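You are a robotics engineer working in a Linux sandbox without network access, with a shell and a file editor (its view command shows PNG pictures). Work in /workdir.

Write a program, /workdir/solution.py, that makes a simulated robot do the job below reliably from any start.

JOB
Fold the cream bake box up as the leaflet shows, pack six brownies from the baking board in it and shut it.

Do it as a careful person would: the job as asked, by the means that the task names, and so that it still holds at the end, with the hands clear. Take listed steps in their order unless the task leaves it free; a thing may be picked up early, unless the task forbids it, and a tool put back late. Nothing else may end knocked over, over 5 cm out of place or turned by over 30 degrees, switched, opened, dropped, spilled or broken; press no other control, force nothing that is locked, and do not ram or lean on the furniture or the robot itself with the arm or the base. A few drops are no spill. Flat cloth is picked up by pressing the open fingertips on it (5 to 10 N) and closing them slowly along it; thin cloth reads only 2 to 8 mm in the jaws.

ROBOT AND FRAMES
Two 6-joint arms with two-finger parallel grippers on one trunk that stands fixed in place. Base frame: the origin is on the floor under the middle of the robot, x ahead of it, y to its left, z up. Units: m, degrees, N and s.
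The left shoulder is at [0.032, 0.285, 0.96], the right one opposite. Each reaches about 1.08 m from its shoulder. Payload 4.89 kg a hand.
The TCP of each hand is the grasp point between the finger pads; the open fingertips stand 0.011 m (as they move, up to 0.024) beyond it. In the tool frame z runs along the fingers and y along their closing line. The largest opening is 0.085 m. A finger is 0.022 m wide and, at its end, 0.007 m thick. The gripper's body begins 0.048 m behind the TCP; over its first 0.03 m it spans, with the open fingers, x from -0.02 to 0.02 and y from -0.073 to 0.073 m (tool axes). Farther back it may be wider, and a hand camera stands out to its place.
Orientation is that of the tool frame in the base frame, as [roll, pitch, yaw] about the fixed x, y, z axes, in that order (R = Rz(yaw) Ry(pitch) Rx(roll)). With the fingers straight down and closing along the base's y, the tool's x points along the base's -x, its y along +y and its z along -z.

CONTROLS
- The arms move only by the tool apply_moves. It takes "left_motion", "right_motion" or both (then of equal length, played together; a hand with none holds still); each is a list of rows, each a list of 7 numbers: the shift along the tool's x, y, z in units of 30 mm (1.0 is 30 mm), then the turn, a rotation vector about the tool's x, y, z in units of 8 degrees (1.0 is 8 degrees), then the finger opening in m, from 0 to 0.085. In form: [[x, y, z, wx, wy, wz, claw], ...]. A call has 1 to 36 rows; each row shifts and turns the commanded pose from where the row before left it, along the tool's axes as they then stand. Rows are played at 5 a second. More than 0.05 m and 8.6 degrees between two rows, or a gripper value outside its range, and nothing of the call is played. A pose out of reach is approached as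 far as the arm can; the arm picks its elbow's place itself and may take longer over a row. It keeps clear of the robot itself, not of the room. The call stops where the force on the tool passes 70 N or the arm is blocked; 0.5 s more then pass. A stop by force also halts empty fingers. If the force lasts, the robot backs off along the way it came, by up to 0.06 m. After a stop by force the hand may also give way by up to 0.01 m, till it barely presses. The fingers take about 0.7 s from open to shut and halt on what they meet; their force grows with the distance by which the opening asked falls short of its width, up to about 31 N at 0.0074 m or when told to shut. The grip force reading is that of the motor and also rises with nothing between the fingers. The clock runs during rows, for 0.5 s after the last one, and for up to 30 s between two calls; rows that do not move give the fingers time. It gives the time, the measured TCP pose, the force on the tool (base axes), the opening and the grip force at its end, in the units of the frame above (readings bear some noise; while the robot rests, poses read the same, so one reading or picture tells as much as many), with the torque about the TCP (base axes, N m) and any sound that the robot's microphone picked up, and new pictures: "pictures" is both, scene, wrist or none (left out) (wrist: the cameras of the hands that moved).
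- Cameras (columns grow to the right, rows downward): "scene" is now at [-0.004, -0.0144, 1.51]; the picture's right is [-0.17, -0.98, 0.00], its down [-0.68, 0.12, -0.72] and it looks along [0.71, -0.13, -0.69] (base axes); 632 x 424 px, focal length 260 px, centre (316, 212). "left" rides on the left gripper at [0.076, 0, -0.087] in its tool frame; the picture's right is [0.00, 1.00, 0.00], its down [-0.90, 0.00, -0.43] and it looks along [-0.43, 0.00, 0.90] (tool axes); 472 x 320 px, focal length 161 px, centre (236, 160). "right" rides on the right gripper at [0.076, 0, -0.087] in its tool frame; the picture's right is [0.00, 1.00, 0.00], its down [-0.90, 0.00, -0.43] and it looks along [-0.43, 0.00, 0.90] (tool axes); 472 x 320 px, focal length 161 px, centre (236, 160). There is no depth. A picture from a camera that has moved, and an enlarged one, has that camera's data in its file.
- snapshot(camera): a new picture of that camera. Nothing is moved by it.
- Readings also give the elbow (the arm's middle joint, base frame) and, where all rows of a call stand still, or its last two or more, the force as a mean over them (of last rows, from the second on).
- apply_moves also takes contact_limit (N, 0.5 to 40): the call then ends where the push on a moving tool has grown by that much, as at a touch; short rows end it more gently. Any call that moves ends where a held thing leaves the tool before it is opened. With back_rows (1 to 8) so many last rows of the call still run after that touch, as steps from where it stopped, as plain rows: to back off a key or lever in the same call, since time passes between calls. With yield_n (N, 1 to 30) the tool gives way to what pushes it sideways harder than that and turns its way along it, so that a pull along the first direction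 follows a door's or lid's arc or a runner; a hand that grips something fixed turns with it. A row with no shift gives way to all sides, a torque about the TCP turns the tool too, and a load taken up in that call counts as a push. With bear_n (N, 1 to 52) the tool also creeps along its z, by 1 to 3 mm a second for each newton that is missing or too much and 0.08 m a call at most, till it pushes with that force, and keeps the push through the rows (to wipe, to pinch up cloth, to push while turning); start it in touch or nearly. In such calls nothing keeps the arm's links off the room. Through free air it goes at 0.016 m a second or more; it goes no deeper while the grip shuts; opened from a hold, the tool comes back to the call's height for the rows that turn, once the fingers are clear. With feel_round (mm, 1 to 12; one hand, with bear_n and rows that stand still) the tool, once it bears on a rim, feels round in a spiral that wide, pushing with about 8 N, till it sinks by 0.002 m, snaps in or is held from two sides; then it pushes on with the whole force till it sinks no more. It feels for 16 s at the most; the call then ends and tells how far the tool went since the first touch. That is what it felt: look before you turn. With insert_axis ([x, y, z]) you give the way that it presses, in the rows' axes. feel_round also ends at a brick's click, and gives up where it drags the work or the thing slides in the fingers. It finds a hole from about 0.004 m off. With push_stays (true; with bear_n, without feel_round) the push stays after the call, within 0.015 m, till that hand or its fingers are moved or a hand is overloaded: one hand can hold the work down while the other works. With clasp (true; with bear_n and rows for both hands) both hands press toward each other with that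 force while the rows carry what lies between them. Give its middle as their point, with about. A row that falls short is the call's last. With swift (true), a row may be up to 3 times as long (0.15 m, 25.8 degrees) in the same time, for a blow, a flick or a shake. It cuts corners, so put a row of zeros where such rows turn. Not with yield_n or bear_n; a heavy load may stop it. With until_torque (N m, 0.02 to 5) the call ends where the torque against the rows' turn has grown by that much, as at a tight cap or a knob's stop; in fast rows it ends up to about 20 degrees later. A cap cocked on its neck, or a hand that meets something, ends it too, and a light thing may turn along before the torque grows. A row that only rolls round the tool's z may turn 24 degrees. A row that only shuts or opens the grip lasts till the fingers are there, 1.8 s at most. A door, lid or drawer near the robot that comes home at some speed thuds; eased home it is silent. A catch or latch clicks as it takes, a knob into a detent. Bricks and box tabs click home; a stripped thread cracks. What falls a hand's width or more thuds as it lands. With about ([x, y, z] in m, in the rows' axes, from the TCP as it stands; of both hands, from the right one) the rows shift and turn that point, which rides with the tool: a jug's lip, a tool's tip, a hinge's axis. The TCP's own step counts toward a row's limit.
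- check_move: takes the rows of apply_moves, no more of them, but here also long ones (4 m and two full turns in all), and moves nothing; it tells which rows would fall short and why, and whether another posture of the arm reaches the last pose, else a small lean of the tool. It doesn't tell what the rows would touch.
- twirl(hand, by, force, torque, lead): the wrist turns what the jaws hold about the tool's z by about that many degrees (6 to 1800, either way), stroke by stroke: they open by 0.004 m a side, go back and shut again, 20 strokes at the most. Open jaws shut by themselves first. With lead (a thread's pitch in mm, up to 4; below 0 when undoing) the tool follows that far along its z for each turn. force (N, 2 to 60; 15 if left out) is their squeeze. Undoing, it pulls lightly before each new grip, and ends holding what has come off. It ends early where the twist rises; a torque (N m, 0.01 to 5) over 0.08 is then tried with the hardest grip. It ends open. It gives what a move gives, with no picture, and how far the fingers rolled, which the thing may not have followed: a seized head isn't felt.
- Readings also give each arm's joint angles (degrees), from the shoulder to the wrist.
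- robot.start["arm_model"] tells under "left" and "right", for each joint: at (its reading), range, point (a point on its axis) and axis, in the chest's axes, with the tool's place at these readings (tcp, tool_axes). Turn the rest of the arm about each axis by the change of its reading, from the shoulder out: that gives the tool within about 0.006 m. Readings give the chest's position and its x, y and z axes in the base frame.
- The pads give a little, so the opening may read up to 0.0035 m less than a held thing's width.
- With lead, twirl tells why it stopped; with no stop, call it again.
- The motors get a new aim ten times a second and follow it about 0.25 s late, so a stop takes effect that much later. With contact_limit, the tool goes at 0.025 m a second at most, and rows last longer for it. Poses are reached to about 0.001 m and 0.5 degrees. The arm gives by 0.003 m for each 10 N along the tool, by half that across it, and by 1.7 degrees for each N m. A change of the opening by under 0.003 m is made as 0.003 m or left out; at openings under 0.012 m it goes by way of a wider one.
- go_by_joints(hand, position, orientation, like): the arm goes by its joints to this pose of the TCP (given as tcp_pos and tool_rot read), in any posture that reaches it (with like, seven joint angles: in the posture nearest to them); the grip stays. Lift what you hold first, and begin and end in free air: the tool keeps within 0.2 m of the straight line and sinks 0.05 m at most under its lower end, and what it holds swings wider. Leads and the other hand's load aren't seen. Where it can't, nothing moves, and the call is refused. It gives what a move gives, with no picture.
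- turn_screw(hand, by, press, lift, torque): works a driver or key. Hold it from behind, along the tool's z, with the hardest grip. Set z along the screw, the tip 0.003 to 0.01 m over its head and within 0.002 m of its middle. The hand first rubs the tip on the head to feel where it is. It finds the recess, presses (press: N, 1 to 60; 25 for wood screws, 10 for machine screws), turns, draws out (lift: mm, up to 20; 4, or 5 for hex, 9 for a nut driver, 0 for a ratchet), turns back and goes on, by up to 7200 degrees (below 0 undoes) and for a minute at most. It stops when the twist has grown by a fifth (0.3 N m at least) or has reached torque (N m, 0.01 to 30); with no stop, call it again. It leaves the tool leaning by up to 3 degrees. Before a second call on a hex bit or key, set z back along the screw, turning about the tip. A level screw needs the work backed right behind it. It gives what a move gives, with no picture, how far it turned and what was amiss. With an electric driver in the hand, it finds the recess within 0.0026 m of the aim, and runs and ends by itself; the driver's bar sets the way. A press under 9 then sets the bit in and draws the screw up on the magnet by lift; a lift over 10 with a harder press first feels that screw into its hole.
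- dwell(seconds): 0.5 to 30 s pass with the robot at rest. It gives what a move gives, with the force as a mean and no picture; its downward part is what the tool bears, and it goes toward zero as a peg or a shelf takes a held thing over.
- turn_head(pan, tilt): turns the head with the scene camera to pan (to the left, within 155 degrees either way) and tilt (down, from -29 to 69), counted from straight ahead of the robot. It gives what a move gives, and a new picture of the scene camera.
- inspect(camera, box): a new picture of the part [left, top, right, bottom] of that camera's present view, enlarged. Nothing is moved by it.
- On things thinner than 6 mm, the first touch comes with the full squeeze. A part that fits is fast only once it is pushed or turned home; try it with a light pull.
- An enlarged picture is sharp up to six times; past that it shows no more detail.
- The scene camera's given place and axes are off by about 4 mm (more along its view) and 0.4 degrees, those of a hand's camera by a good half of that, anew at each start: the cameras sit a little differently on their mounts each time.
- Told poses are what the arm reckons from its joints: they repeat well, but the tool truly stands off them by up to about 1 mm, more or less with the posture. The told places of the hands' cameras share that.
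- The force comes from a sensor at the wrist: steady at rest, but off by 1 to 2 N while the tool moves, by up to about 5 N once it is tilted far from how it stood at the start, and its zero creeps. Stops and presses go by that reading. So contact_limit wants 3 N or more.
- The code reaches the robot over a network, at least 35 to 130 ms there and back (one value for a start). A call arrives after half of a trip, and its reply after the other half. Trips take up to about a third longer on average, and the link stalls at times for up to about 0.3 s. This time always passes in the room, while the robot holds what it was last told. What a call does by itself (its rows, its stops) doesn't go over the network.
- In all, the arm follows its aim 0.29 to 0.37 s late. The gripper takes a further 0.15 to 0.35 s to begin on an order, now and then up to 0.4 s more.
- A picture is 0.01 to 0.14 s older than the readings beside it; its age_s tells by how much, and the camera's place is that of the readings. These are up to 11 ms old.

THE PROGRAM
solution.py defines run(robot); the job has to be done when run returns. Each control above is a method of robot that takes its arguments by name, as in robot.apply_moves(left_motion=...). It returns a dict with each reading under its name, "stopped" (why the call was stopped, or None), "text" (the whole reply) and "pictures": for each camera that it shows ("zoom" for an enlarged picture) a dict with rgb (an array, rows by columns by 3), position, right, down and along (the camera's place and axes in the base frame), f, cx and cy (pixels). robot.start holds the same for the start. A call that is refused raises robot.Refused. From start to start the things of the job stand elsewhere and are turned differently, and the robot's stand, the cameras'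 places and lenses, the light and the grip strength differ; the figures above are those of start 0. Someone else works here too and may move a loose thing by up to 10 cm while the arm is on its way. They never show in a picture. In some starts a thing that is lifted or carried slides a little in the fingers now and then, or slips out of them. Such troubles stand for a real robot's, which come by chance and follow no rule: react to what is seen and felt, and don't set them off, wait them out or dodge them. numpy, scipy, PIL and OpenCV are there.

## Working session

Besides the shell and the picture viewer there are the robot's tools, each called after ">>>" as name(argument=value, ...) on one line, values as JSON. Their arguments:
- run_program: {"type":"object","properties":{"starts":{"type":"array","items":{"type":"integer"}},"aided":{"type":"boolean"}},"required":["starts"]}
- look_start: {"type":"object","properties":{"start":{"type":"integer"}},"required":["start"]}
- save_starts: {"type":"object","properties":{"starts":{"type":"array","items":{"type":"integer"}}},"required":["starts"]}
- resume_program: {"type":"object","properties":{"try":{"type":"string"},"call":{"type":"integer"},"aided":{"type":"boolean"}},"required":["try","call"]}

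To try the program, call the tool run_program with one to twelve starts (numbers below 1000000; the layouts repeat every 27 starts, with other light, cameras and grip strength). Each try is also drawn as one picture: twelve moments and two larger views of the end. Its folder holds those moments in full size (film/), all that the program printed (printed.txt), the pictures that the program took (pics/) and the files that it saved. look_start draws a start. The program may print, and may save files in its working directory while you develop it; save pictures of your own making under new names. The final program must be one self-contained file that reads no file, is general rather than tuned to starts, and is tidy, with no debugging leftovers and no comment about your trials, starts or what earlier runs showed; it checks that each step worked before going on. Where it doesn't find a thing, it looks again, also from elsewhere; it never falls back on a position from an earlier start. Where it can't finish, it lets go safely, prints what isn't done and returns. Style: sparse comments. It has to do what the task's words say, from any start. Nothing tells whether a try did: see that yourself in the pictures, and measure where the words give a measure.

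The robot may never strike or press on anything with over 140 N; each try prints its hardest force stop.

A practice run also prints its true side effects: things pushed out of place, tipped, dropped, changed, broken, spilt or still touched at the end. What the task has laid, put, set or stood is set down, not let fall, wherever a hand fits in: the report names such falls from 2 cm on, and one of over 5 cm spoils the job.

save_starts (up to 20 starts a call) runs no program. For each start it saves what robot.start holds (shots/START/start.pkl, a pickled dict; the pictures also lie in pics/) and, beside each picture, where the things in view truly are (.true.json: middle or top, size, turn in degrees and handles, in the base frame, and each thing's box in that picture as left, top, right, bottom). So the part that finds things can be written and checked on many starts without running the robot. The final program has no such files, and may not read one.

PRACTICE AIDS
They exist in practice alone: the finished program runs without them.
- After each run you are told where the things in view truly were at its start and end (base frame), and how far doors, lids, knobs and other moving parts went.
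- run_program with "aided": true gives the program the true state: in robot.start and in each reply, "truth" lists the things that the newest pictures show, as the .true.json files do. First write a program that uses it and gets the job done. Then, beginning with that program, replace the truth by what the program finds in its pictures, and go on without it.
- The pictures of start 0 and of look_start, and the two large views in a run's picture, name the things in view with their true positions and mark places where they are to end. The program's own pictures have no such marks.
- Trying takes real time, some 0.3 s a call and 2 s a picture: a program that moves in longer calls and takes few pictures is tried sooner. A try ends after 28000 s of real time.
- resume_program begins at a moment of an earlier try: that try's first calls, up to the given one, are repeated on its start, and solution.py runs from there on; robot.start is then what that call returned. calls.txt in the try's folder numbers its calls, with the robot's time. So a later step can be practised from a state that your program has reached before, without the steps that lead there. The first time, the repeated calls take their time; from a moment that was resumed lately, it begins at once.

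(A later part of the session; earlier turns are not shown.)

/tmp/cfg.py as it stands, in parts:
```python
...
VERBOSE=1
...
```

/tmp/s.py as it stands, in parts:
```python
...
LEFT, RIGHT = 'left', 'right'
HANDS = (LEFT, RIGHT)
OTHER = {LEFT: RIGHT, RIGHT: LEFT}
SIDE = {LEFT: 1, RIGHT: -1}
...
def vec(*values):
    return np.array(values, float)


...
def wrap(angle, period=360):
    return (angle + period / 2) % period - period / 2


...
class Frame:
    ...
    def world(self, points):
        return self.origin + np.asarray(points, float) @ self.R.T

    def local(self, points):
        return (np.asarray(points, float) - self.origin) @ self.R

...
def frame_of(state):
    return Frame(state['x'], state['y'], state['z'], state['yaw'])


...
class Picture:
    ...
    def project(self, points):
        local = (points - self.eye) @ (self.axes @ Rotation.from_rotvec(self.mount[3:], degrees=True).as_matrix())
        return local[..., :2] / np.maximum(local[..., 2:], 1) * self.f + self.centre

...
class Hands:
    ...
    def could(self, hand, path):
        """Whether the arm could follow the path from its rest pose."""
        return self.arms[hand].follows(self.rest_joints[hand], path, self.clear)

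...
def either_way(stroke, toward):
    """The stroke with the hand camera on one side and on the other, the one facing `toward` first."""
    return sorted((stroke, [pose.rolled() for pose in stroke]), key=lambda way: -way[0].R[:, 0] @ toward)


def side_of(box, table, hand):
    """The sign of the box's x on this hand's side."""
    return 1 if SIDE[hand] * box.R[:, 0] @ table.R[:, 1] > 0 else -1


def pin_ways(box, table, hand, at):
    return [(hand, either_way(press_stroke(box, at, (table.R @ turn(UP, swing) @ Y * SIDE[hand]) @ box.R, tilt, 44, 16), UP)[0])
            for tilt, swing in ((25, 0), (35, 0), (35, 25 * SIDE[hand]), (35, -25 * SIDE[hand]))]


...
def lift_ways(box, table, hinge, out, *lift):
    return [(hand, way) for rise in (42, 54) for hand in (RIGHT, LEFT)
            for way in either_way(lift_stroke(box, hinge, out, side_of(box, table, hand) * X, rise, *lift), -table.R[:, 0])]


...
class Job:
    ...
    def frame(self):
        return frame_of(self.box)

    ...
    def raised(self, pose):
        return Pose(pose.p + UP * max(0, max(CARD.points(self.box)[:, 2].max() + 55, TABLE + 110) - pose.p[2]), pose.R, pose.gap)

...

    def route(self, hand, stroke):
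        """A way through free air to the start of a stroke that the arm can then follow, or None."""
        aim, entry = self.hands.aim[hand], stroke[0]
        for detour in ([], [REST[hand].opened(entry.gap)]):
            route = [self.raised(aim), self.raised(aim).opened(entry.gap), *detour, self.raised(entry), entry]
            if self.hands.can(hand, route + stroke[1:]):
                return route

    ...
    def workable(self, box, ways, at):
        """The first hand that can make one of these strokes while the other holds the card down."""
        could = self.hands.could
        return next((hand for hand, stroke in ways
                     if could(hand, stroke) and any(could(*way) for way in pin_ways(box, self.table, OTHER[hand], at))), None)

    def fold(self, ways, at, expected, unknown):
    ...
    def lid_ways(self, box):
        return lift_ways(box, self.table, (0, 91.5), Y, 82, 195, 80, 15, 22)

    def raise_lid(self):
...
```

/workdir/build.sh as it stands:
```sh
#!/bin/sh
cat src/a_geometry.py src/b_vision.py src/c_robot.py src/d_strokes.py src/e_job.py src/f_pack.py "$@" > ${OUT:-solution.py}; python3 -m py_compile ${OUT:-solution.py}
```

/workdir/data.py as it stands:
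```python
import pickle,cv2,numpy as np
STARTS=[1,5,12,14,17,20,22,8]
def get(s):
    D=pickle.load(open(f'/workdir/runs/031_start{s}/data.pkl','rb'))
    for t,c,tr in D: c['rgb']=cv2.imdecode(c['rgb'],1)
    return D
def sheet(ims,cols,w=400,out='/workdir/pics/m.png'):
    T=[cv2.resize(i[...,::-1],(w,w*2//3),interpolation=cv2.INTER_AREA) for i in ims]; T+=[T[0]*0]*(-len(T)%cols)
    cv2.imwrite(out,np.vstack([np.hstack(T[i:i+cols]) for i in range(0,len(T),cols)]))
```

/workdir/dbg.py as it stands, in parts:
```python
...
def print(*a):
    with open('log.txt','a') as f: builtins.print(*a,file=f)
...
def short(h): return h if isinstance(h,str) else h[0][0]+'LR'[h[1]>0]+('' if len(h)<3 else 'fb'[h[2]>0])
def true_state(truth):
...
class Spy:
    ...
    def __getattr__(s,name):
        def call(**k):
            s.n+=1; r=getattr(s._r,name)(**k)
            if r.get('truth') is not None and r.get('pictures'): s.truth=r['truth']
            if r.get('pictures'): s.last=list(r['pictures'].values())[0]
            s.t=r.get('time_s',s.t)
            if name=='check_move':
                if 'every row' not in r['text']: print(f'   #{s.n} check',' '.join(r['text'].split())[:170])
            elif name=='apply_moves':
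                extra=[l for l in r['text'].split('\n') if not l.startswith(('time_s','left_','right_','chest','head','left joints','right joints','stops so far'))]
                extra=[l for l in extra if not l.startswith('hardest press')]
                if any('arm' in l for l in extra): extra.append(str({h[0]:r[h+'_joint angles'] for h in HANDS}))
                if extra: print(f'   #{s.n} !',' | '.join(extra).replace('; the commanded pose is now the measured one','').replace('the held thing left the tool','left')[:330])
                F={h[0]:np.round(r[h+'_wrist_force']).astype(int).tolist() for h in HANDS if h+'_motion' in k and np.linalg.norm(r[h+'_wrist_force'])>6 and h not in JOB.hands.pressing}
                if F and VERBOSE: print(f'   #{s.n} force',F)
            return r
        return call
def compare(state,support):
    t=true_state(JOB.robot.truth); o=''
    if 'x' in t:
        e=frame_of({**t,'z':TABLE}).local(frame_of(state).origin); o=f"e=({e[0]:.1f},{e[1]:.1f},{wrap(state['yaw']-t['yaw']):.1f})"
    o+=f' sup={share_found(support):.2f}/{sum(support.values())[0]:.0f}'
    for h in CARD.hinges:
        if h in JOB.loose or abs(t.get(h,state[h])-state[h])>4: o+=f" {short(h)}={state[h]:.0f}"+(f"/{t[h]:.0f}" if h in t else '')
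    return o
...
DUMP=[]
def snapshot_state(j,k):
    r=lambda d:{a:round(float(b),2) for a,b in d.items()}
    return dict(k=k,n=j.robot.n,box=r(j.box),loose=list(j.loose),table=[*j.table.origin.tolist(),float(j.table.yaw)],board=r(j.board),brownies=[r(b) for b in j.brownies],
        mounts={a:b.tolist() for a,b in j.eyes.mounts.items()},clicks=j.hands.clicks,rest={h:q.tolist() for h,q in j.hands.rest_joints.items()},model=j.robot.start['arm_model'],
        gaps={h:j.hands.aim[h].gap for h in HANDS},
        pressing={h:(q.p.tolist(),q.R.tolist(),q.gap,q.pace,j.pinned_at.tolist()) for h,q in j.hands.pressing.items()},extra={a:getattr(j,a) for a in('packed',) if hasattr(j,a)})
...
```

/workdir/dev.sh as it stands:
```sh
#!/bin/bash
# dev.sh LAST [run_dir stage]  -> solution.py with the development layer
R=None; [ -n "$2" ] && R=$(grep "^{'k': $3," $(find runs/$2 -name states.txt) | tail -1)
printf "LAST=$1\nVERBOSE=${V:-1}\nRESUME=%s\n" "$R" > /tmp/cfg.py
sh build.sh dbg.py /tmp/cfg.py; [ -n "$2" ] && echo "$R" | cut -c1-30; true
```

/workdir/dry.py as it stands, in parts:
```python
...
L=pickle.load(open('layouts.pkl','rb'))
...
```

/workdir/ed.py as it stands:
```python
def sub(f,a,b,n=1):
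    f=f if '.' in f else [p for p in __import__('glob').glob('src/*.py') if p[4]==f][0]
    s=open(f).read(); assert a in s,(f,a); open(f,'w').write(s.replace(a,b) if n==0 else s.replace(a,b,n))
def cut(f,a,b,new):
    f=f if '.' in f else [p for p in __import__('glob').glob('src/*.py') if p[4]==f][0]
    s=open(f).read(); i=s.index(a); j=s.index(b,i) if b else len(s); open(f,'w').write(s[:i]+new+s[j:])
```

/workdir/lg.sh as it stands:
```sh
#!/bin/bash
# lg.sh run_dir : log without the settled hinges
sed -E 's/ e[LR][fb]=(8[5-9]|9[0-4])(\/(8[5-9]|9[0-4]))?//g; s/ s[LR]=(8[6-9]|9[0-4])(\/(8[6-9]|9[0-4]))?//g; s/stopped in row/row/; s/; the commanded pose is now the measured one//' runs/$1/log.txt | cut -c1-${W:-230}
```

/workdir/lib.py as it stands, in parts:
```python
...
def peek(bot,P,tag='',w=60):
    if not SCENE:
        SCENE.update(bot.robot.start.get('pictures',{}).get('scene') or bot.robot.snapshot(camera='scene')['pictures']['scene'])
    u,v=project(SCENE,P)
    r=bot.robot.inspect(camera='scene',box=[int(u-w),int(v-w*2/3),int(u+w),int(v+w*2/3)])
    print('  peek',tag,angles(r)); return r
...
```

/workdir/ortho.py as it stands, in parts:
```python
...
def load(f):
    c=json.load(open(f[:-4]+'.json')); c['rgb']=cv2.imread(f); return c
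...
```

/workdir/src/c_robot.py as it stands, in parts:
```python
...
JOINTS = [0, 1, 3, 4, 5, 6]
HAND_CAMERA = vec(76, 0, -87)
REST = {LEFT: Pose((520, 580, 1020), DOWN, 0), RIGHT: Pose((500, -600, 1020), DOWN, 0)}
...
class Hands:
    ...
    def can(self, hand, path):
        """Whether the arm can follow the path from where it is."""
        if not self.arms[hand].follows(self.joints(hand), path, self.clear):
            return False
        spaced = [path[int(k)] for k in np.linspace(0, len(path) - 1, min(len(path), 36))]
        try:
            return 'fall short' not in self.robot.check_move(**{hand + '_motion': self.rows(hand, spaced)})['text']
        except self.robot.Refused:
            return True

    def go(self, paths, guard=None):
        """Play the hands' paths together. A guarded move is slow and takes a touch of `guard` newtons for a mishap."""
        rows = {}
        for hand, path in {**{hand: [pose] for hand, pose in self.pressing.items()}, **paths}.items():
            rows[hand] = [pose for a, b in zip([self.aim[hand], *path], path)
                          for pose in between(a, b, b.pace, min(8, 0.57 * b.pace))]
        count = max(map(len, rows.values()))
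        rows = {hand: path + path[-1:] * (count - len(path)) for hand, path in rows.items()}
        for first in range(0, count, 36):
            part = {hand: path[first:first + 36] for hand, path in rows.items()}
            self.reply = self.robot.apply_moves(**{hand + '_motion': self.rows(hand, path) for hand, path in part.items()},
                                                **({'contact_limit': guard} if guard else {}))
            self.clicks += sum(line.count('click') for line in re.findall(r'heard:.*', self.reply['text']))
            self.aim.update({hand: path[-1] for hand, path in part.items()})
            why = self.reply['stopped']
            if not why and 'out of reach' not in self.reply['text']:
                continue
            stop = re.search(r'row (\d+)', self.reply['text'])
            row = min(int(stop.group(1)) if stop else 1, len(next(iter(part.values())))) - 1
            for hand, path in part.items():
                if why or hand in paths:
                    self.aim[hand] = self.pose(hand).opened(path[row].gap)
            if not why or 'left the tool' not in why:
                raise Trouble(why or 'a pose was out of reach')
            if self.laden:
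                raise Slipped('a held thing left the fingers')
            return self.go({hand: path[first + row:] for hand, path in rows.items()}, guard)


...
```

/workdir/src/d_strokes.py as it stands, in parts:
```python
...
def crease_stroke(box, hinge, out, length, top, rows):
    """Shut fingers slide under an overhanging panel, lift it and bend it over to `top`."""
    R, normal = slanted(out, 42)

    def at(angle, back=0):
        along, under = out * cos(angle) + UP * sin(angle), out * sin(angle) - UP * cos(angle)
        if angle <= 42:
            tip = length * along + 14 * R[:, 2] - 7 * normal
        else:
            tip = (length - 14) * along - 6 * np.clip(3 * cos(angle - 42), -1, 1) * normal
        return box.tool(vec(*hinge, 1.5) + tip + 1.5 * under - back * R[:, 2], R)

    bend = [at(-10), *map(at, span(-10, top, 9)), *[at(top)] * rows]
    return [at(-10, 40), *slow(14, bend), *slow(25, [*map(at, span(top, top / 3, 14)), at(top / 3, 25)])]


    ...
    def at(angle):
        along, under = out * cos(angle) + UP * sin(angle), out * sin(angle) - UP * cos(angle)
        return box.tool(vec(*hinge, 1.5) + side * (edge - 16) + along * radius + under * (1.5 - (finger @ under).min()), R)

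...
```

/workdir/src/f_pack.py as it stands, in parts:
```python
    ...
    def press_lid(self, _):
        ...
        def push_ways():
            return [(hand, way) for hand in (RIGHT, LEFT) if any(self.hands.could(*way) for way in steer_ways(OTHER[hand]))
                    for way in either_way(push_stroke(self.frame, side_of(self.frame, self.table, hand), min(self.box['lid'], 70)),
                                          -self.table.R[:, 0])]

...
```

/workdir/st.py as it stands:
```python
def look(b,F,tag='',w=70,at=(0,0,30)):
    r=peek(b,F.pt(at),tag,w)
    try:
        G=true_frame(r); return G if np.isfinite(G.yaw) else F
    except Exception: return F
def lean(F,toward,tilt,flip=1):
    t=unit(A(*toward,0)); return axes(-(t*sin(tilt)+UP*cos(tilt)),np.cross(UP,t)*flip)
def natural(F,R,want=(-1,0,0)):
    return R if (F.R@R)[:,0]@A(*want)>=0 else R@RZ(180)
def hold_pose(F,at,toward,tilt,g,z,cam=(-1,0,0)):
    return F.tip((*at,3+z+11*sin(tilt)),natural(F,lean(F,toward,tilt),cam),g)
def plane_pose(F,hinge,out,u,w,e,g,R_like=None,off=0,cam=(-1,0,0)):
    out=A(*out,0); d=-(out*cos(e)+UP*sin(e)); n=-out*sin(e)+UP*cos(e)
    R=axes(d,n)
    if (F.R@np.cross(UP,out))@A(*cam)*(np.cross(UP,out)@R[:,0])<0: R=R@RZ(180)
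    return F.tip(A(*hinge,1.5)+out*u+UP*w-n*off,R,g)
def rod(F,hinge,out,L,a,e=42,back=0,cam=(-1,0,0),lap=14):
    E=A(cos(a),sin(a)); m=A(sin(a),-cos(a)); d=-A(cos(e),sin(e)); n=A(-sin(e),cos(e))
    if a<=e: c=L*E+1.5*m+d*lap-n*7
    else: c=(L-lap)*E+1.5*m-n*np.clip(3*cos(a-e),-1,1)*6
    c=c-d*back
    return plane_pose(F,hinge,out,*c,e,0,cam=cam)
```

View /workdir/runs/033_start2/film.png

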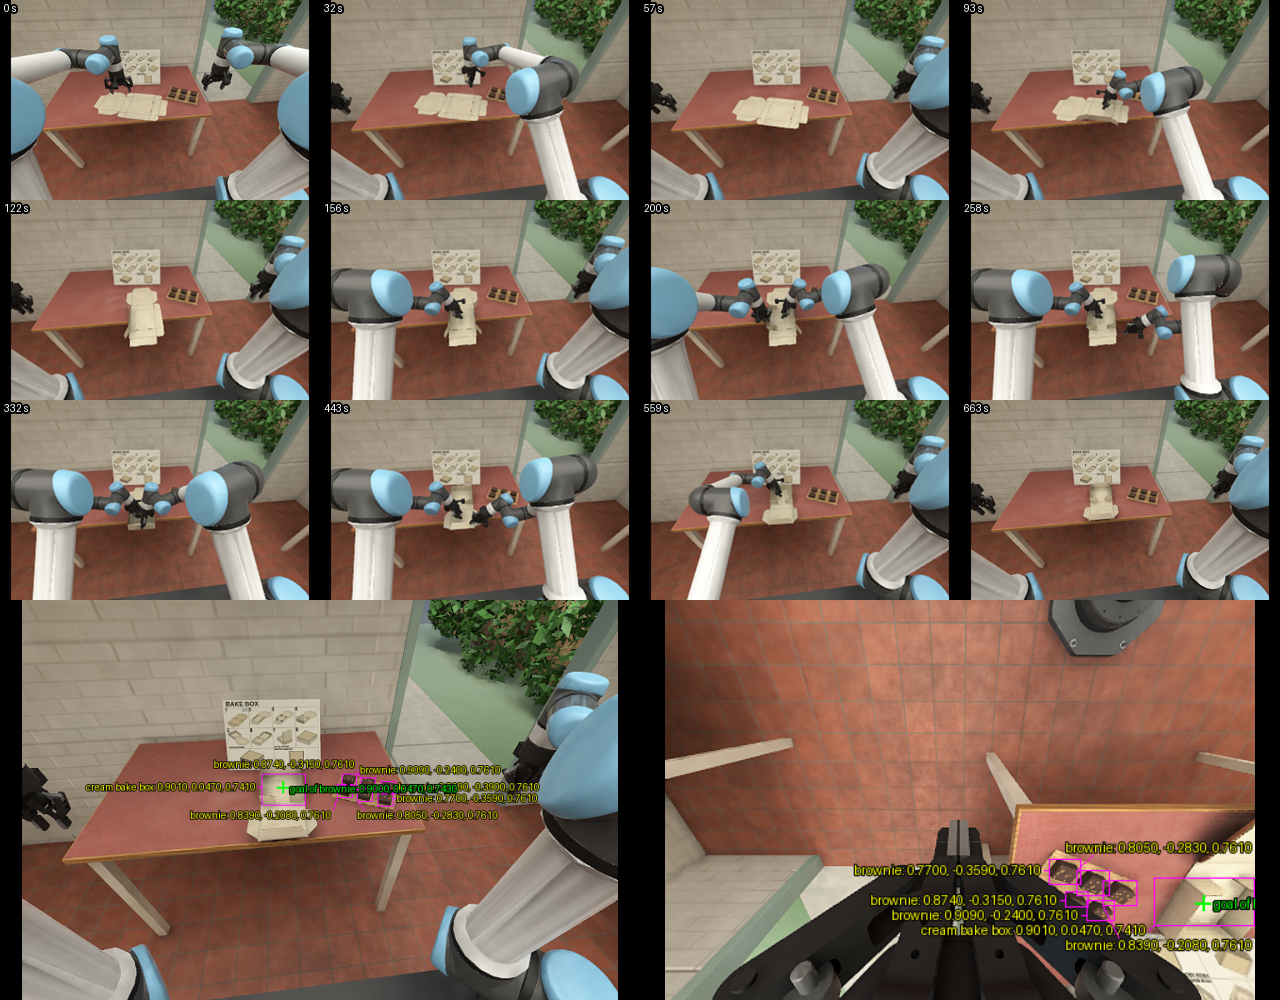

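```bash
cd /workdir; grep -n "def lid_up" -A26 job.py | cut -c1-220; grep -n "def hold" -A14 job.py st.py | cut -c1-200 | head -40; grep -n -i "lid_up\|bw" runs/029_start2/log.txt | head -30 | cut -c1-200
```

```text
160:    def lid_up(s,h=LEFT):
161-        b=s.b; k=OTHER[h]; sx=SIDE[h]; at=(0,-5); see=lambda t='': s.see(t,at=(0,100,60),w=70)
162-        b.go(**{k:s.over(k,s.holder(k,at,20,tilt=25,g=44))}); s.hold(k,at,tilt=25,g=44)
163-        P=lambda a,back=0: s.side_rod((0,91.5),(0,1),(sx,0),82,195,a,back,lap=18)
164-        out=s.F.R@A(sx*80,0,0)
165-        b.go(**{h:s.over(h,P(-4)+out)})
166-        b.go(**{h:[P(-4)]+[P(a) for a in span(-4,60,6)]},step=20); b.log('lid up',s.F); see()
167-        for a0,a1 in((60,90),(90,100)):
168-            b.go(**{h:[P(a) for a in span(a0,a1,6)]},step=20); b.log('lid up',s.F); see()
169-        b.go(**{h:[P(100)]*15+[P(a) for a in span(100,25,8)]+[P(25)+out]}); see('rest')
170-        s.unhold(); s.park(LEFT,RIGHT); s.locate('lid up',w=90)
171-    def cake_pose(s,p,yaw,lean,g,z):
172-        R=RZ(yaw)@RY(-lean)@DOWN
173-        return Pose(A(*p[:2],z+11*abs(sin(lean)))-R[:,2]*reach(g),R,g)
174-    def lid_rod(s,bw,lid,back=0,e=42,lap=24):
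175-        q=rod(s.F,(0,91.5+51.2*cos(bw)),(0,1),172.8,bw+lid,e,back,s.T.R@A(-1,0,0),lap)
176-        return q+(0,0,51.2*sin(bw))
177-    def wing_pose(s,sx,bw,lid,a,w=28,u=125,out=0,e=38):
178-        F=s.F; t=bw+lid; U=A(0,cos(t),sin(t)); N=A(0,-sin(t),cos(t)); X=A(sx,0,0)
179-        p=A(sx*82.1,91.5+51.2*cos(bw),1.5+51.2*sin(bw))+U*u+(X*cos(a)+N*sin(a))*w+(X*sin(a)-N*cos(a))*1.5+X*out
180-        d=-(X*cos(e)+UP*sin(e)); n=-X*sin(e)+UP*cos(e)
181-        return F.tip(p-n*7,natural(F,axes(d,n),s.T.R@A(-1,0,0)),0)
182-    def lid_point(s,bw,lid,u,w):
183-        t=bw+lid
184-        return A(0,91.5+51.2*cos(bw),1.5+51.2*sin(bw))+A(0,cos(t),sin(t))*u+A(0,-sin(t),cos(t))*w
185-    def poke(s,p,normal,d):
186-        R=natural(s.F,axes(d,UP),s.T.R@A(-1,0,0))
job.py:19:    def holder(s,h,at,z,tilt=30,g=70,toward=None):
job.py-20-        R=s.T.R@lean(s.T,toward or(0,SIDE[h]),tilt)
job.py-21-        if R[2,0]<0: R=R@RZ(180)
job.py-22-        return Pose(s.F.pt((*at,3+z+11*sin(tilt)))-R[:,2]*reach(g),R,g)
job.py:23:    def hold(s,h,at,**k):
job.py-24-        s.b.go(**{h:s.holder(h,at,-16,**k)},step=10); s.b.hold=h; s.b.log('hold',s.F)
job.py-25-    def unhold(s):
job.py-26-        h,s.b.hold=s.b.hold,None; s.b.go(**{h:s.b.cmd[h]+(0,0,30)},step=15); return h
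job.py-27-    def drag(s):
job.py-28-        b=s.b
job.py-29-        for _ in range(4):
job.py-30-            F=s.F; y=1.3*(F.yaw-s.T.yaw)
job.py-31-            u,v,_z=s.T.inv(F.pt((-120,y,0))); v0=s.T.inv(F.o)[1]
job.py-32-            d=s.T.R@A(-32-u,np.clip(-v0,-0,150) if v0<-15 else 0,0)
job.py-33-            if -50<u<-22 and v0>-25: return y
job.py-34-            H=lambda z: hold_pose(F,(10,30),(-1,0),0,70,z)
job.py-35-            b.go(left=s.over(LEFT,H(25)),right=[s.raised(RIGHT),s.park_pose(RIGHT)]); b.go(left=H(-4),step=8)
job.py-36-            b.go(left=H(-4)+d*1.08,step=12); b.log('drag',F,'l')
job.py-37-            s.F=Frame(*(F.o+d)[:2],F.yaw); s.park(LEFT); s.locate('dragged')
--
st.py:10:def hold_pose(F,at,toward,tilt,g,z,cam=(-1,0,0)):
st.py-11-    return F.tip((*at,3+z+11*sin(tilt)),natural(F,lean(F,toward,tilt),cam),g)
st.py-12-def plane_pose(F,hinge,out,u,w,e,g,R_like=None,off=0,cam=(-1,0,0)):
st.py-13-    out=A(*out,0); d=-(out*cos(e)+UP*sin(e)); n=-out*sin(e)+UP*cos(e)
st.py-14-    R=axes(d,n)
st.py-15-    if (F.R@np.cross(UP,out))@A(*cam)*(np.cross(UP,out)@R[:,0])<0: R=R@RZ(180)
st.py-16-    return F.tip(A(*hinge,1.5)+out*u+UP*w-n*off,R,g)
st.py-17-def rod(F,hinge,out,L,a,e=42,back=0,cam=(-1,0,0),lap=14):
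st.py-18-    E=A(cos(a),sin(a)); m=A(sin(a),-cos(a)); d=-A(cos(e),sin(e)); n=A(-sin(e),cos(e))
st.py-19-    if a<=e: c=L*E+1.5*m+d*lap-n*7
st.py-20-    else: c=(L-lap)*E+1.5*m-n*np.clip(3*cos(a-e),-1,1)*6
st.py-21-    c=c-d*back
st.py-22-    return plane_pose(F,hinge,out,*c,e,0,cam=cam)
5:  peek  box[0.861, 0.034, 0.741],92.0,0 bw=83 iw=90 l=10 lbe=91 lf=81 ls=90 rlw=46 rs=91 wt=89
8:  peek  box[0.862, 0.034, 0.741],91.0,0 bw=90 iw=90 l=11 lbe=91 lf=80 ls=90 rlw=46 rs=91 wt=89
10:  peek rest box[0.862, 0.034, 0.741],91.0,0 bw=79 iw=90 l=7 lbe=91 llw=46 ls=90 rbe=92 rs=91 wt=89
11:  peek lid up box[0.862, 0.034, 0.741],91.0,0 bw=31 l=-1 lbe=91 lf=80 llw=46 ls=90 rlw=46
16:  peek carried box[0.745, 0.007, 0.741],90.0,0 bw=31 l=-2 lbe=91 lf=80 lfe=90 llw=46 ls=90
38:  peek packed box[0.745, 0.004, 0.741],91.0,0 bw=31 l=-2 lbe=91 lf=80 lfe=90 llw=46 ls=89
40:  peek packed box[0.745, 0.004, 0.741],91.0,0 bw=31 l=-2 lbe=91 lf=80 lfe=90 llw=46 ls=89
43:  peek  box[0.745, 0.004, 0.741],90.0,0 bw=30 l=-1 lbe=91 lf=80 llw=90 ls=89 rbe=92 rlw=91
44:      lid@[135.8  27. ] bw~30 lid flap@[286.8 110. ]
46:  peek  box[0.746, 0.004, 0.741],91.0,0 bw=54 l=3 lbe=91 lf=80 llw=91 ls=89 rbe=92 rlw=91
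47:      lid@[119.8  43. ] bw~56 lid flap@[213.9 188. ]
49:  peek  box[0.746, 0.004, 0.741],91.0,0 bw=80 l=8 lbe=91 lf=80 llw=90 ls=89 rbe=92 rlw=92 rs=91
50:      lid@[98.8 52. ] bw~82 lid flap@[102.8 225. ]
53:      lid@[89.8 52. ] bw~92 lid flap@[ 35.8 217. ]
56:      lid@[89.8 52. ] bw~92 lid flap@[ -6.2 197. ]
59:      lid@[89.8 52. ] bw~92 lid flap@[-37.2 170. ]
```

```bash
cd /workdir; python3 - <<'E'
from ed import *
sub('c',"range(0, count, 36)","range(0, count, ROWS)")
sub('c',"path[first:first + 36]","path[first:first + ROWS]")
sub('c',"min(len(path), 36))","min(len(path), ROWS))")
sub('c',"HAND_CAMERA = ","ROWS = 36\nHAND_CAMERA = ")
sub('dbg.py',"""                if F and VERBOSE: print(f'   #{s.n} force',F)
""","""                if F and VERBOSE: print(f'   #{s.n} force',F)
                if TRACE and min(r[h+'_tcp_pos'][2] for h in HANDS if h+'_motion' in k and h not in JOB.hands.pressing or h+'_motion' in k and len(k)==1)<TRACE_Z and len(list(k.values())[0])>2: s.peek(r,k)
""")
sub('dbg.py',"def compare(state,support):","""    def peek(s,r,k):
        T={}; ims=[]
        for cam in TRACE_CAMS:
            s.n+=1
            if cam=='scene':
                px=JOB.eyes.wide.project(JOB.frame.world((0,TRACE_AT,50))); q=s._r.inspect(camera='scene',box=[int(v) for v in(*np.maximum(px-(66,50),0),*np.minimum(px+(66,50),(632,424)))])
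            else: q=s._r.snapshot(camera=cam)
            T.update(true_state(q.get('truth'))); im=list(q['pictures'].values())[0]['rgb']
            cv2.imwrite(f'peek_{s.n:03d}.jpg',cv2.putText(cv2.resize(im[:,:,::-1],(400,300)),str(s.n),(5,20),0,.6,(0,255,255),2))
        print(f'    peek#{s.n}',' '.join(f"{short(h)}={v:.0f}" for h,v in T.items() if h in TRACE or h in 'xy'),{h[0]:(JOB.frame.local(vec(*r[h+'_tcp_pos'])*1000).round().astype(int).tolist(),np.round(r[h+'_wrist_force']@JOB.frame.R).astype(int).tolist(),round(r[h+'_finger_gap']*1000)) for h in HANDS if h+'_motion' in k})
TRACE=None; TRACE_Z=1.0; TRACE_CAMS=['scene']; TRACE_AT=50
def compare(state,support):""")
sub('dev.sh','> /tmp/cfg.py','> /tmp/cfg.py; echo "$X" >> /tmp/cfg.py')
E
X="TRACE=['back','lid','flap',*WINGS]; ROWS=10; TRACE_CAMS=['scene','left']
_rep=Job.repeat
Job.repeat=lambda s,a,b,c,d=None,tries=4:_rep(s,a,b,c,d,1)" V=0 bash dev.sh 7 033_start2 6
```

```text
{'k': 6, 'n': 211, 'box': {'x'
```

>>> resume_program(try="033_start2", call=211, aided=true)

```text
start 2: the program ran to its end; ended at 502 s after 6 calls; force stops 0; side effects: none; picture: runs/034_start2/film.png
truly, at the start (base frame, m): cream bake box middle [0.767, 0.048, 0.741], turned -14.0 degrees; brownie middle [0.909, -0.24, 0.761], turned 155.0 degrees; cream bake box inside top [0.768, 0.05, 0.743], turned -14.0 degrees; brownie middle [0.874, -0.315, 0.761], turned 155.0 degrees; brownie middle [0.77, -0.359, 0.761], turned 158.0 degrees; brownie middle [0.839, -0.39, 0.761], turned 155.0 degrees; brownie middle [0.805, -0.283, 0.761], turned 153.0 degrees; brownie middle [0.839, -0.208, 0.761], turned 151.0 degrees; cream bake box left side middle [0.659, 0.075, 0.741], turned to 0.0 degrees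 (shut 90.0, open 0.0); cream bake box left back ear middle [0.687, 0.189, 0.741], turned to 0.0 degrees (shut 90.0, open 0.0); cream bake box back wall middle [0.796, 0.162, 0.741], turned to -0.0 degrees (shut 90.0, open 0.0); cream bake box left front ear middle [0.63, -0.039, 0.741], turned to -0.0 degrees (shut 90.0, open 0.0); cream bake box left lid wing middle [0.725, 0.299, 0.741], turned to 0.0 degrees (shut 90.0, open 0.0); cream bake box lid middle [0.823, 0.271, 0.741], turned to 0.0 degrees (shut 90.0, open 0.0); cream bake box front wall middle [0.739, -0.065, 0.741], turned to -0.0 degrees (shut 90.0, open 0.0); cream bake box wall top middle [0.732, -0.093, 0.741], turned to -0.0 degrees (shut 90.0, open 0.0)
truly, at the end (base frame, m): cream bake box middle [0.865, 0.038, 0.742], turned 88.0 degrees; brownie middle [0.909, -0.24, 0.761], turned 155.0 degrees; cream bake box inside top [0.864, 0.038, 0.743], turned 88.0 degrees; brownie middle [0.874, -0.315, 0.761], turned 155.0 degrees; brownie middle [0.77, -0.359, 0.761], turned 158.0 degrees; brownie middle [0.805, -0.283, 0.761], turned 153.0 degrees; brownie middle [0.839, -0.208, 0.761], turned 151.0 degrees; cream bake box left lid wing middle [0.63, -0.052, 0.754], turned to 39.5 degrees (shut 90.0, open 0.0); baking board middle [0.839, -0.299, 0.745], turned 155.0 degrees; cream bake box left back ear middle [0.775, -0.017, 0.767], turned to 88.6 degrees (shut 90.0, open 0.0); cream bake box lid flap middle [0.549, 0.048, 0.763], turned to 88.2 degrees (shut 90.0, open 0.0); cream bake box lid middle [0.636, 0.045, 0.741], turned to 0.0 degrees (shut 90.0, open 0.0); cream bake box left side middle [0.863, -0.048, 0.767], turned to 89.5 degrees (shut 90.0, open 0.0); cream bake box back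 wall middle [0.748, 0.042, 0.742], turned to -0.0 degrees (shut 90.0, open 0.0)
truly, parts that move: cream bake box left side turns from 90 (shut) to 0 (open) degrees: 0 at the start, 0 to 89.5 on the way, 89.5 at the end; cream bake box left back ear turns from 90 (shut) to 0 (open) degrees: 0 at the start, 0 to 88.8 on the way, 88.6 at the end; cream bake box back wall turns from 90 (shut) to 0 (open) degrees: -0 at the start, -0.1 to -0 on the way, -0 at the end; cream bake box left front ear turns from 90 (shut) to 0 (open) degrees: -0 at the start, -0 to -0 on the way, -0 at the end; cream bake box left lid wing turns from 90 (shut) to 0 (open) degrees: 0 at the start, 0 to 39.5 on the way, 39.5 at the end; cream bake box lid turns from 90 (shut) to 0 (open) degrees: 0 at the start, 0 to 0 on the way, 0 at the end; cream bake box front wall turns from 90 (shut) to 0 (open) degrees: -0 at the start, -0 to 89.5 on the way, 89.5 at the end; cream bake box wall top turns from 90 (shut) to 0 (open) degrees: -0 at the start, -0 to 92.6 on the way, 92.6 at the end
```

```bash
cd /workdir; bash lg.sh 034_start2
```

```text
== 6 raise_lid #212 t=0 real=154
   #213 ! row 2 (right hand): left
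STOP raise_lid TypeError("'in <string>' requires string as left operand, not tuple")
 T.items() if h in TRACE or h in 'xy'),{h[0]:(JOB.frame.local(vec(*r[h+'_tcp_pos'])*1000).round().astype(int).tolist(),np.round(r[h+'_wrist_force']@JOB.frame.R).astype(int).tolist(),round(r[h+'_finger_gap']*1000)) for h in HANDS i
                            ~~~~~~~~^^^^^^^^^^^^^^^^^^^^^^^^^^^^^^^^^^^^^^^^^^^^^^^^^^^^^^^^^^^^^^^^^^^^^^^
  File "solution.py", line 1575, in <genexpr>
    print(f'    peek#{s.n}',' '.join(f"{short(h)}={v:.0f}" for h,v in T.items() if h in TRACE or h in 'xy'),{h[0]:(JOB.frame.local(vec(*r[h+'_tcp_pos'])*1000).round().astype(int).tolist(),np.round(r[h+'_wrist_force']@JOB.frame.R).
                                                                                                 ^^^^^^^^^
TypeError: 'in <string>' requires string as left operand, not tuple

== end #217 t=502 real=162
```

```bash
cd /workdir; sed -i "s/h in TRACE or h in 'xy'/h in (*TRACE,'x','y')/" dbg.py; X="TRACE=['back','lid','flap',*WINGS]; ROWS=10; TRACE_Z=.98; TRACE_CAMS=['scene','left']
_rep=Job.repeat
Job.repeat=lambda s,a,b,c,d=None,tries=4:_rep(s,a,b,c,d,1)" V=0 bash dev.sh 7 033_start2 6
```

```text
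{'k': 6, 'n': 211, 'box': {'x'
```

>>> resume_program(try="033_start2", call=211, aided=true)

```text
start 2: the program ran to its end; ended at 557 s after 56 calls; force stops 0; side effects: bake box is still touched; picture: runs/035_start2/film.png
truly, at the start (base frame, m): cream bake box middle [0.767, 0.048, 0.741], turned -14.0 degrees; brownie middle [0.909, -0.24, 0.761], turned 155.0 degrees; cream bake box inside top [0.768, 0.05, 0.743], turned -14.0 degrees; brownie middle [0.874, -0.315, 0.761], turned 155.0 degrees; brownie middle [0.77, -0.359, 0.761], turned 158.0 degrees; brownie middle [0.839, -0.39, 0.761], turned 155.0 degrees; brownie middle [0.805, -0.283, 0.761], turned 153.0 degrees; brownie middle [0.839, -0.208, 0.761], turned 151.0 degrees; cream bake box left side middle [0.659, 0.075, 0.741], turned to 0.0 degrees (shut 90.0, open 0.0); cream bake box left back ear middle [0.687, 0.189, 0.741], turned to 0.0 degrees (shut 90.0, open 0.0); cream bake box back wall middle [0.796, 0.162, 0.741], turned to -0.0 degrees (shut 90.0, open 0.0); cream bake box left front ear middle [0.63, -0.039, 0.741], turned to -0.0 degrees (shut 90.0, open 0.0); cream bake box left lid wing middle [0.725, 0.299, 0.741], turned to 0.0 degrees (shut 90.0, open 0.0); cream bake box lid middle [0.823, 0.271, 0.741], turned to 0.0 degrees (shut 90.0, open 0.0); cream bake box front wall middle [0.739, -0.065, 0.741], turned to -0.0 degrees (shut 90.0, open 0.0); cream bake box wall top middle [0.732, -0.093, 0.741], turned to -0.0 degrees (shut 90.0, open 0.0)
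truly, at the end (base frame, m): cream bake box middle [0.878, 0.043, 0.741], turned 88.0 degrees; brownie middle [0.909, -0.24, 0.761], turned 155.0 degrees; cream bake box inside top [0.876, 0.043, 0.743], turned 88.0 degrees; brownie middle [0.874, -0.315, 0.761], turned 155.0 degrees; brownie middle [0.77, -0.359, 0.761], turned 158.0 degrees; brownie middle [0.839, -0.39, 0.761], turned 155.0 degrees; brownie middle [0.805, -0.283, 0.761], turned 153.0 degrees; brownie middle [0.839, -0.208, 0.761], turned 151.0 degrees; cream bake box right side middle [0.881, 0.129, 0.767], turned to 90.9 degrees (shut 90.0, open 0.0); cream bake box inner wall middle [0.962, 0.04, 0.767], turned to 86.6 degrees (shut 90.0, open 0.0); cream bake box front wall middle [0.969, 0.04, 0.767], turned to 89.5 degrees (shut 90.0, open 0.0); cream bake box wall top middle [0.966, 0.04, 0.792], turned to 92.6 degrees (shut 90.0, open 0.0); cream bake box left side middle [0.875, -0.044, 0.767], turned to 89.5 degrees (shut 90.0, open 0.0); cream bake box right back ear middle [0.79, 0.103, 0.767], turned to 87.0 degrees (shut 90.0, open 0.0); cream bake box left back ear middle [0.787, -0.012, 0.767], turned to 88.5 degrees (shut 90.0, open 0.0); cream bake box left front ear middle [0.964, -0.018, 0.767], turned to 89.6 degrees (shut 90.0, open 0.0)
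truly, parts that move: cream bake box left side turns from 90 (shut) to 0 (open) degrees: 0 at the start, 0 to 89.5 on the way, 89.5 at the end; cream bake box left back ear turns from 90 (shut) to 0 (open) degrees: 0 at the start, 0 to 88.6 on the way, 88.5 at the end; cream bake box back wall turns from 90 (shut) to 0 (open) degrees: -0 at the start, -0 to 63 on the way, 1.8 at the end; cream bake box left front ear turns from 90 (shut) to 0 (open) degrees: -0 at the start, -0 to 89.6 on the way, 89.6 at the end; cream bake box left lid wing turns from 90 (shut) to 0 (open) degrees: 0 at the start, 0 to 79.4 on the way, 40.1 at the end; cream bake box lid turns from 90 (shut) to 0 (open) degrees: 0 at the start, 0 to 29.8 on the way, 9 at the end; cream bake box front wall turns from 90 (shut) to 0 (open) degrees: -0 at the start, -0 to 89.5 on the way, 89.5 at the end; cream bake box wall top turns from 90 (shut) to 0 (open) degrees: -0 at the start, -0 to 92.6 on the way, 92.6 at the end
```

```bash
cd /workdir; bash lg.sh 035_start2; ls runs/035_start2/peek* | wc -l
```

```text
== 6 raise_lid #212 t=0 real=1
   #213 ! row 2 (right hand): left
    peek#217 wL=40 flap=88 lid=0 back=-0 x=865 y=38 {'l': ([529, 362, 280], [0, 1, -2], 0), 'r': ([-329, 278, 195], [1, 0, 0], 45)}
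    peek#222 wR=39 back=-0 lid=0 flap=88 wL=40 x=865 y=38 {'l': ([252, 167, 189], [0, 1, -2], 44)}
    peek#225 back=-0 lid=0 x=865 y=38 {'l': ([9, -4, 99], [0, -1, -2], 44)}
  #226 t=512 here e=(2.5,-0.9,0.2) sup=0.85/205 d=0.7
    peek#230 back=0 lid=-0 wR=39 x=865 y=38 {'l': ([9, -4, 27], [1, 6, 25], 45)}
  #231 t=518 here e=(2.5,-0.9,0.2) sup=0.88/194 d=0.8
    peek#235 back=0 lid=-0 wR=39 x=865 y=38 {'l': ([9, -4, 27], [1, 6, 25], 45), 'r': ([-319, 305, 166], [1, -1, 0], 0)}
    peek#238 wL=40 back=0 lid=-0 x=866 y=38 {'l': ([9, -4, 27], [1, 5, 25], 45), 'r': ([-153, 283, -29], [2, 0, 0], 0)}
    peek#241 wL=79 flap=88 lid=7 back=12 x=866 y=40 {'l': ([11, -5, 27], [3, 4, 25], 45), 'r': ([-85, 286, 50], [-1, -2, -2], 0)}
    peek#244 wL=42 flap=88 lid=13 back=35 wR=39 x=866 y=40 {'l': ([11, -5, 27], [4, 4, 24], 45), 'r': ([-84, 249, 136], [2, 0, -1], 0)}
    peek#247 wL=42 flap=88 back=63 lid=12 wR=39 x=866 y=40 {'l': ([11, -5, 27], [3, 4, 24], 45), 'r': ([-84, 172, 196], [2, 1, 0], 0)}
   #248 ! the left forearm leant on something, up to 10 N | {'l': [9.1, 65.4, 0.0, 48.6, 118.5, 65.1, 100.5], 'r': [5.9, 35.3, 0.0, 87.7, 131.1, 42.7, 11.0]}
    peek#250 wL=42 flap=88 back=63 lid=22 wR=22 x=867 y=39 {'l': ([10, -6, 27], [0, 2, 22], 44), 'r': ([-84, 144, 206], [1, 4, -2], 0)}
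   #251 ! the left forearm leant on something, up to 6 N | {'l': [9.1, 65.4, 0.0, 48.7, 118.7, 65.2, 100.5], 'r': [6.1, 33.7, 0.0, 91.5, 133.8, 42.7, 11.3]}
    peek#253 wL=42 flap=88 back=62 lid=17 wR=29 x=867 y=39 {'l': ([10, -6, 26], [0, 2, 25], 46), 'r': ([-84, 162, 200], [2, -1, 0], 0)}
    peek#256 wL=42 flap=88 lid=11 back=39 x=867 y=39 {'l': ([10, -6, 26], [0, 2, 24], 45), 'r': ([-84, 243, 144], [2, -1, 1], 0)}
    peek#259 wL=42 flap=88 lid=30 back=-0 x=869 y=41 {'l': ([11, -6, 26], [0, 0, 22], 46), 'r': ([-85, 286, 62], [-1, 8, 5], 0)}
    peek#262 wL=40 back=2 flap=88 lid=9 x=878 y=43 {'l': ([12, -9, 26], [4, -4, 22], 46), 'r': ([-154, 289, 24], [3, -1, 1], 0)}
    peek#265 back=2 lid=9 wR=29 wL=40 x=878 y=43 {'l': ([12, -9, 26], [4, -4, 22], 46), 'r': ([-403, 319, 239], [1, 0, 0], 0)}
  #267 t=556 look e=(1.8,-0.4,-0.2) sup=0.69/143 back=10/2 lid=-1/9 flap=90 wL=39/40 wR=39/29
STOP raise_lid Trouble('raising the lid did not work')
== end #267 t=556 real=117
30
```

```bash
cd /workdir; python3 - <<'E'
from ed import *
sub('e',"        return lift_ways(box, self.table, (0, 91.5), Y, 82, 195, 80, 15, 22)\n","""        return [(hand, way) for hand in (RIGHT, LEFT) for way in either_way(
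            crease_stroke(box, (25 * side_of(box, self.table, hand), 91.5), Y, 223, 66, 22), SIDE[hand] * self.table.R[:, 1])]
""")
sub('d',"at(top / 3, 25)","at(top / 3, 35)")
sub('dbg.py',"def snapshot_state(j,k):","""_fb=fit_brownie
def fit_brownie(guess,pictures,reach):
    o=_fb(guess,pictures,reach); who=traceback.extract_stack()[-2].name
    if who!='find_brownies':
        t=[b for b in JOB.robot.truth or [] if b['name']=='brownie']; t=min(t,key=lambda b:np.hypot(b['centre'][0]*1000-guess['x'],b['centre'][1]*1000-guess['y'])) if t else None
        print(f'  #{JOB.robot.n} {who}',o and f"d=({o['x']-guess['x']:.1f},{o['y']-guess['y']:.1f},{wrap(o['yaw']-guess['yaw'],180):.0f}) sup={o['support']:.2f}",t and berr(o or guess,t))
        if not o or SAVE: cv2.imwrite(f'fb_{JOB.robot.n:03d}.png',JOB.robot.last['rgb'][:,:,::-1])
    return o
SAVE=False
def berr(o,t): return f"err=({o['x']-t['centre'][0]*1000:.1f},{o['y']-t['centre'][1]*1000:.1f},z{o['z']+11.3-t['centre'][2]*1000:.0f},{wrap(o['yaw']-t['yaw'],180):.0f})"
_fp=Job.find_packed
def find_packed(j):
    _fp(j); L=lambda p:'(%.0f,%.0f)'%tuple(j.frame.local(p)[:2])
    t=[vec(*b['centre'])*1000 for b in j.robot.truth or [] if b['name']=='brownie']
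    print(f'  #{j.robot.n} t={j.robot.t:.0f} out={len(j.brownies)} in',' '.join(L(frame_of(b).origin)+f"{wrap(b['yaw']-j.box['yaw']+90,180):.0f}/{b['support']:.1f}" for b in j.packed),'true',' '.join(L(p)+(f'z{p[2]:.0f}' if p[2]>757 else '') for p in t if np.abs(j.frame.local(p)[:2]).max()<100))
    cv2.imwrite(f'packed_{j.robot.n:03d}.png',j.robot.last['rgb'][:,:,::-1])
Job.find_packed=find_packed
def snapshot_state(j,k):""")
E
python3 -c "
import json,glob
print([t for t in json.load(open(glob.glob('/workdir/shots/2/pics/*scene.true.json')[0])) if t['name']=='brownie'][0])" 2>&1 | cut -c1-300; export OMP_NUM_THREADS=1;  python3 dry.py 14 17 2>&1 | cut -c1-330; X="SAVE=True" bash dev.sh 9 033_start2 6
```

```text
Traceback (most recent call last):
  File "<string>", line 3, in <module>
    print([t for t in json.load(open(glob.glob('/workdir/shots/2/pics/*scene.true.json')[0])) if t['name']=='brownie'][0])
                                                                                                 ~^^^^^^^^
TypeError: string indices must be integers, not 'str'
raising the lid: the place is out of reach; trying again
raising the lid: the place is out of reach; trying again
raising the lid: the place is out of reach; trying again
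raising the lid: the place is out of reach; trying again
14 |l r3 l @200 l l r|r3 l l l r r|r3 l l1 l1|@180 l r|@160 l r3 l l r r3 l|r r r r FAIL raise_lid: Trouble('raising the lid did not work') t=453 looks=56 cpu=5 sides:leaflet-33 e_lid:leaflet-49
17 |l r1 l @120 l1 l r|r l l l r r|r r r|@60 l r1|@60 l2 l r r r l|l r|@40 l2 r20*(28,-49) r12*(-28,-49) r12(32,7) r12(-32,6) r12(32,58) r12(-32,57)|l r r l2 t=610 looks=71 cpu=7 
{'k': 6, 'n': 211, 'box': {'x'
```

```bash
cd /workdir; python3 - <<'E'
from ed import *
sub('e','''        could = self.hands.could
        return next((hand for hand, stroke in ways
                     if could(hand, stroke) and any(could(*way) for way in pin_ways(box, self.table, OTHER[hand], at))), None)
''','''        return next((hand for hand, stroke in ways if self.could(hand, stroke)
                     and any(self.could(*way) for way in pin_ways(box, self.table, OTHER[hand], at))), None)
''')
sub('e','''    def route(self''','''    def could(self, hand, stroke):
        return self.hands.could(hand, [self.raised(stroke[0]), *stroke])

    def route(self''')
sub('f','self.hands.could(*way)','self.could(*way)')
E
python3 -c "
import json,glob
d=json.load(open(glob.glob('/workdir/shots/2/pics/*scene.true.json')[0])); print(str(d)[:100]); print([t for t in list(d.values())[-1] if t['name']=='brownie'][0])" 2>&1 | cut -c1-300; export OMP_NUM_THREADS=1;  python3 dry.py 14 10 2>&1 | cut -c1-330; X="SAVE=True" bash dev.sh 9 033_start2 6; grep -n "yaw\|turn" data.py | head -5
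```

```text
{'time_s': 0.0, 'things': [{'name': 'cream bake box', 'centre': [0.767, 0.048, 0.741], 'size': [0.17
{'name': 'brownie', 'centre': [0.909, -0.24, 0.761], 'size': [0.043, 0.052, 0.023], 'yaw': 155.0, 'tilt': 0, 'foot_top_z': [0.75, 0.773], 'box': [339, 184, 354, 196]}
10 |l r l @60 l l r|r l l l r r|r r r|@20 l r1|@20 l17 l r r r l|l r|@20 l2 FAIL pack: RuntimeError('no way for 974,-117,-4 packed 0') t=417 looks=49 cpu=5 
14 |l r3 l @200 l l r|r3 l l l r r|r3 l l1 l1|@180 l r|@180 l r3 l l r r3 l|r l1|@160 l l12(33,-53) r12(-32,-53) l12(32,-0) r12(-32,-1) l12(33,52) r12(-33,52)|l r l r t=630 looks=75 cpu=7 sides:leaflet-33 e_lid:leaflet-49 shut:leaflet-34
{'k': 6, 'n': 211, 'box': {'x'
6:    return D
```

>>> resume_program(try="033_start2", call=211, aided=true)

```text
start 2: the program ran to its end; ended at 863 s after 218 calls; force stops 0; side effects: none; picture: runs/036_start2/film.png
truly, at the start (base frame, m): cream bake box middle [0.767, 0.048, 0.741], turned -14.0 degrees; brownie middle [0.909, -0.24, 0.761], turned 155.0 degrees; cream bake box inside top [0.768, 0.05, 0.743], turned -14.0 degrees; brownie middle [0.874, -0.315, 0.761], turned 155.0 degrees; brownie middle [0.77, -0.359, 0.761], turned 158.0 degrees; brownie middle [0.839, -0.39, 0.761], turned 155.0 degrees; brownie middle [0.805, -0.283, 0.761], turned 153.0 degrees; brownie middle [0.839, -0.208, 0.761], turned 151.0 degrees; cream bake box left side middle [0.659, 0.075, 0.741], turned to 0.0 degrees (shut 90.0, open 0.0); cream bake box left back ear middle [0.687, 0.189, 0.741], turned to 0.0 degrees (shut 90.0, open 0.0); cream bake box back wall middle [0.796, 0.162, 0.741], turned to -0.0 degrees (shut 90.0, open 0.0); cream bake box left front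 ear middle [0.63, -0.039, 0.741], turned to -0.0 degrees (shut 90.0, open 0.0); cream bake box left lid wing middle [0.725, 0.299, 0.741], turned to 0.0 degrees (shut 90.0, open 0.0); cream bake box lid middle [0.823, 0.271, 0.741], turned to 0.0 degrees (shut 90.0, open 0.0); cream bake box front wall middle [0.739, -0.065, 0.741], turned to -0.0 degrees (shut 90.0, open 0.0); cream bake box wall top middle [0.732, -0.093, 0.741], turned to -0.0 degrees (shut 90.0, open 0.0)
truly, at the end (base frame, m): cream bake box middle [1.017, 0.043, 0.741], turned 90.0 degrees; brownie middle [1.077, 0.079, 0.754], turned -180.0 degrees; cream bake box inside top [1.016, 0.043, 0.743], turned 90.0 degrees; brownie middle [1.078, 0.012, 0.754], turned 180.0 degrees; brownie middle [1.034, 0.079, 0.754], turned -180.0 degrees; brownie middle [1.034, 0.012, 0.754], turned -180.0 degrees; brownie middle [0.991, 0.009, 0.754], turned -180.0 degrees; brownie middle [0.991, 0.077, 0.754], turned -180.0 degrees
truly, parts that move: cream bake box left side turns from 90 (shut) to 0 (open) degrees: 0 at the start, 0 to 89.5 on the way, 89.5 at the end; cream bake box left back ear turns from 90 (shut) to 0 (open) degrees: 0 at the start, 0 to 88.6 on the way, 88.5 at the end; cream bake box back wall turns from 90 (shut) to 0 (open) degrees: -0 at the start, -0 to 57.2 on the way, 20.8 at the end; cream bake box left front ear turns from 90 (shut) to 0 (open) degrees: -0 at the start, -0 to 89.6 on the way, 89.6 at the end; cream bake box left lid wing turns from 90 (shut) to 0 (open) degrees: 0 at the start, 0 to 56.7 on the way, 39.5 at the end; cream bake box lid turns from 90 (shut) to 0 (open) degrees: 0 at the start, -1 to 12.3 on the way, -1 at the end; cream bake box front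 wall turns from 90 (shut) to 0 (open) degrees: -0 at the start, -0 to 89.5 on the way, 89.5 at the end; cream bake box wall top turns from 90 (shut) to 0 (open) degrees: -0 at the start, -0 to 92.6 on the way, 92.6 at the end
```

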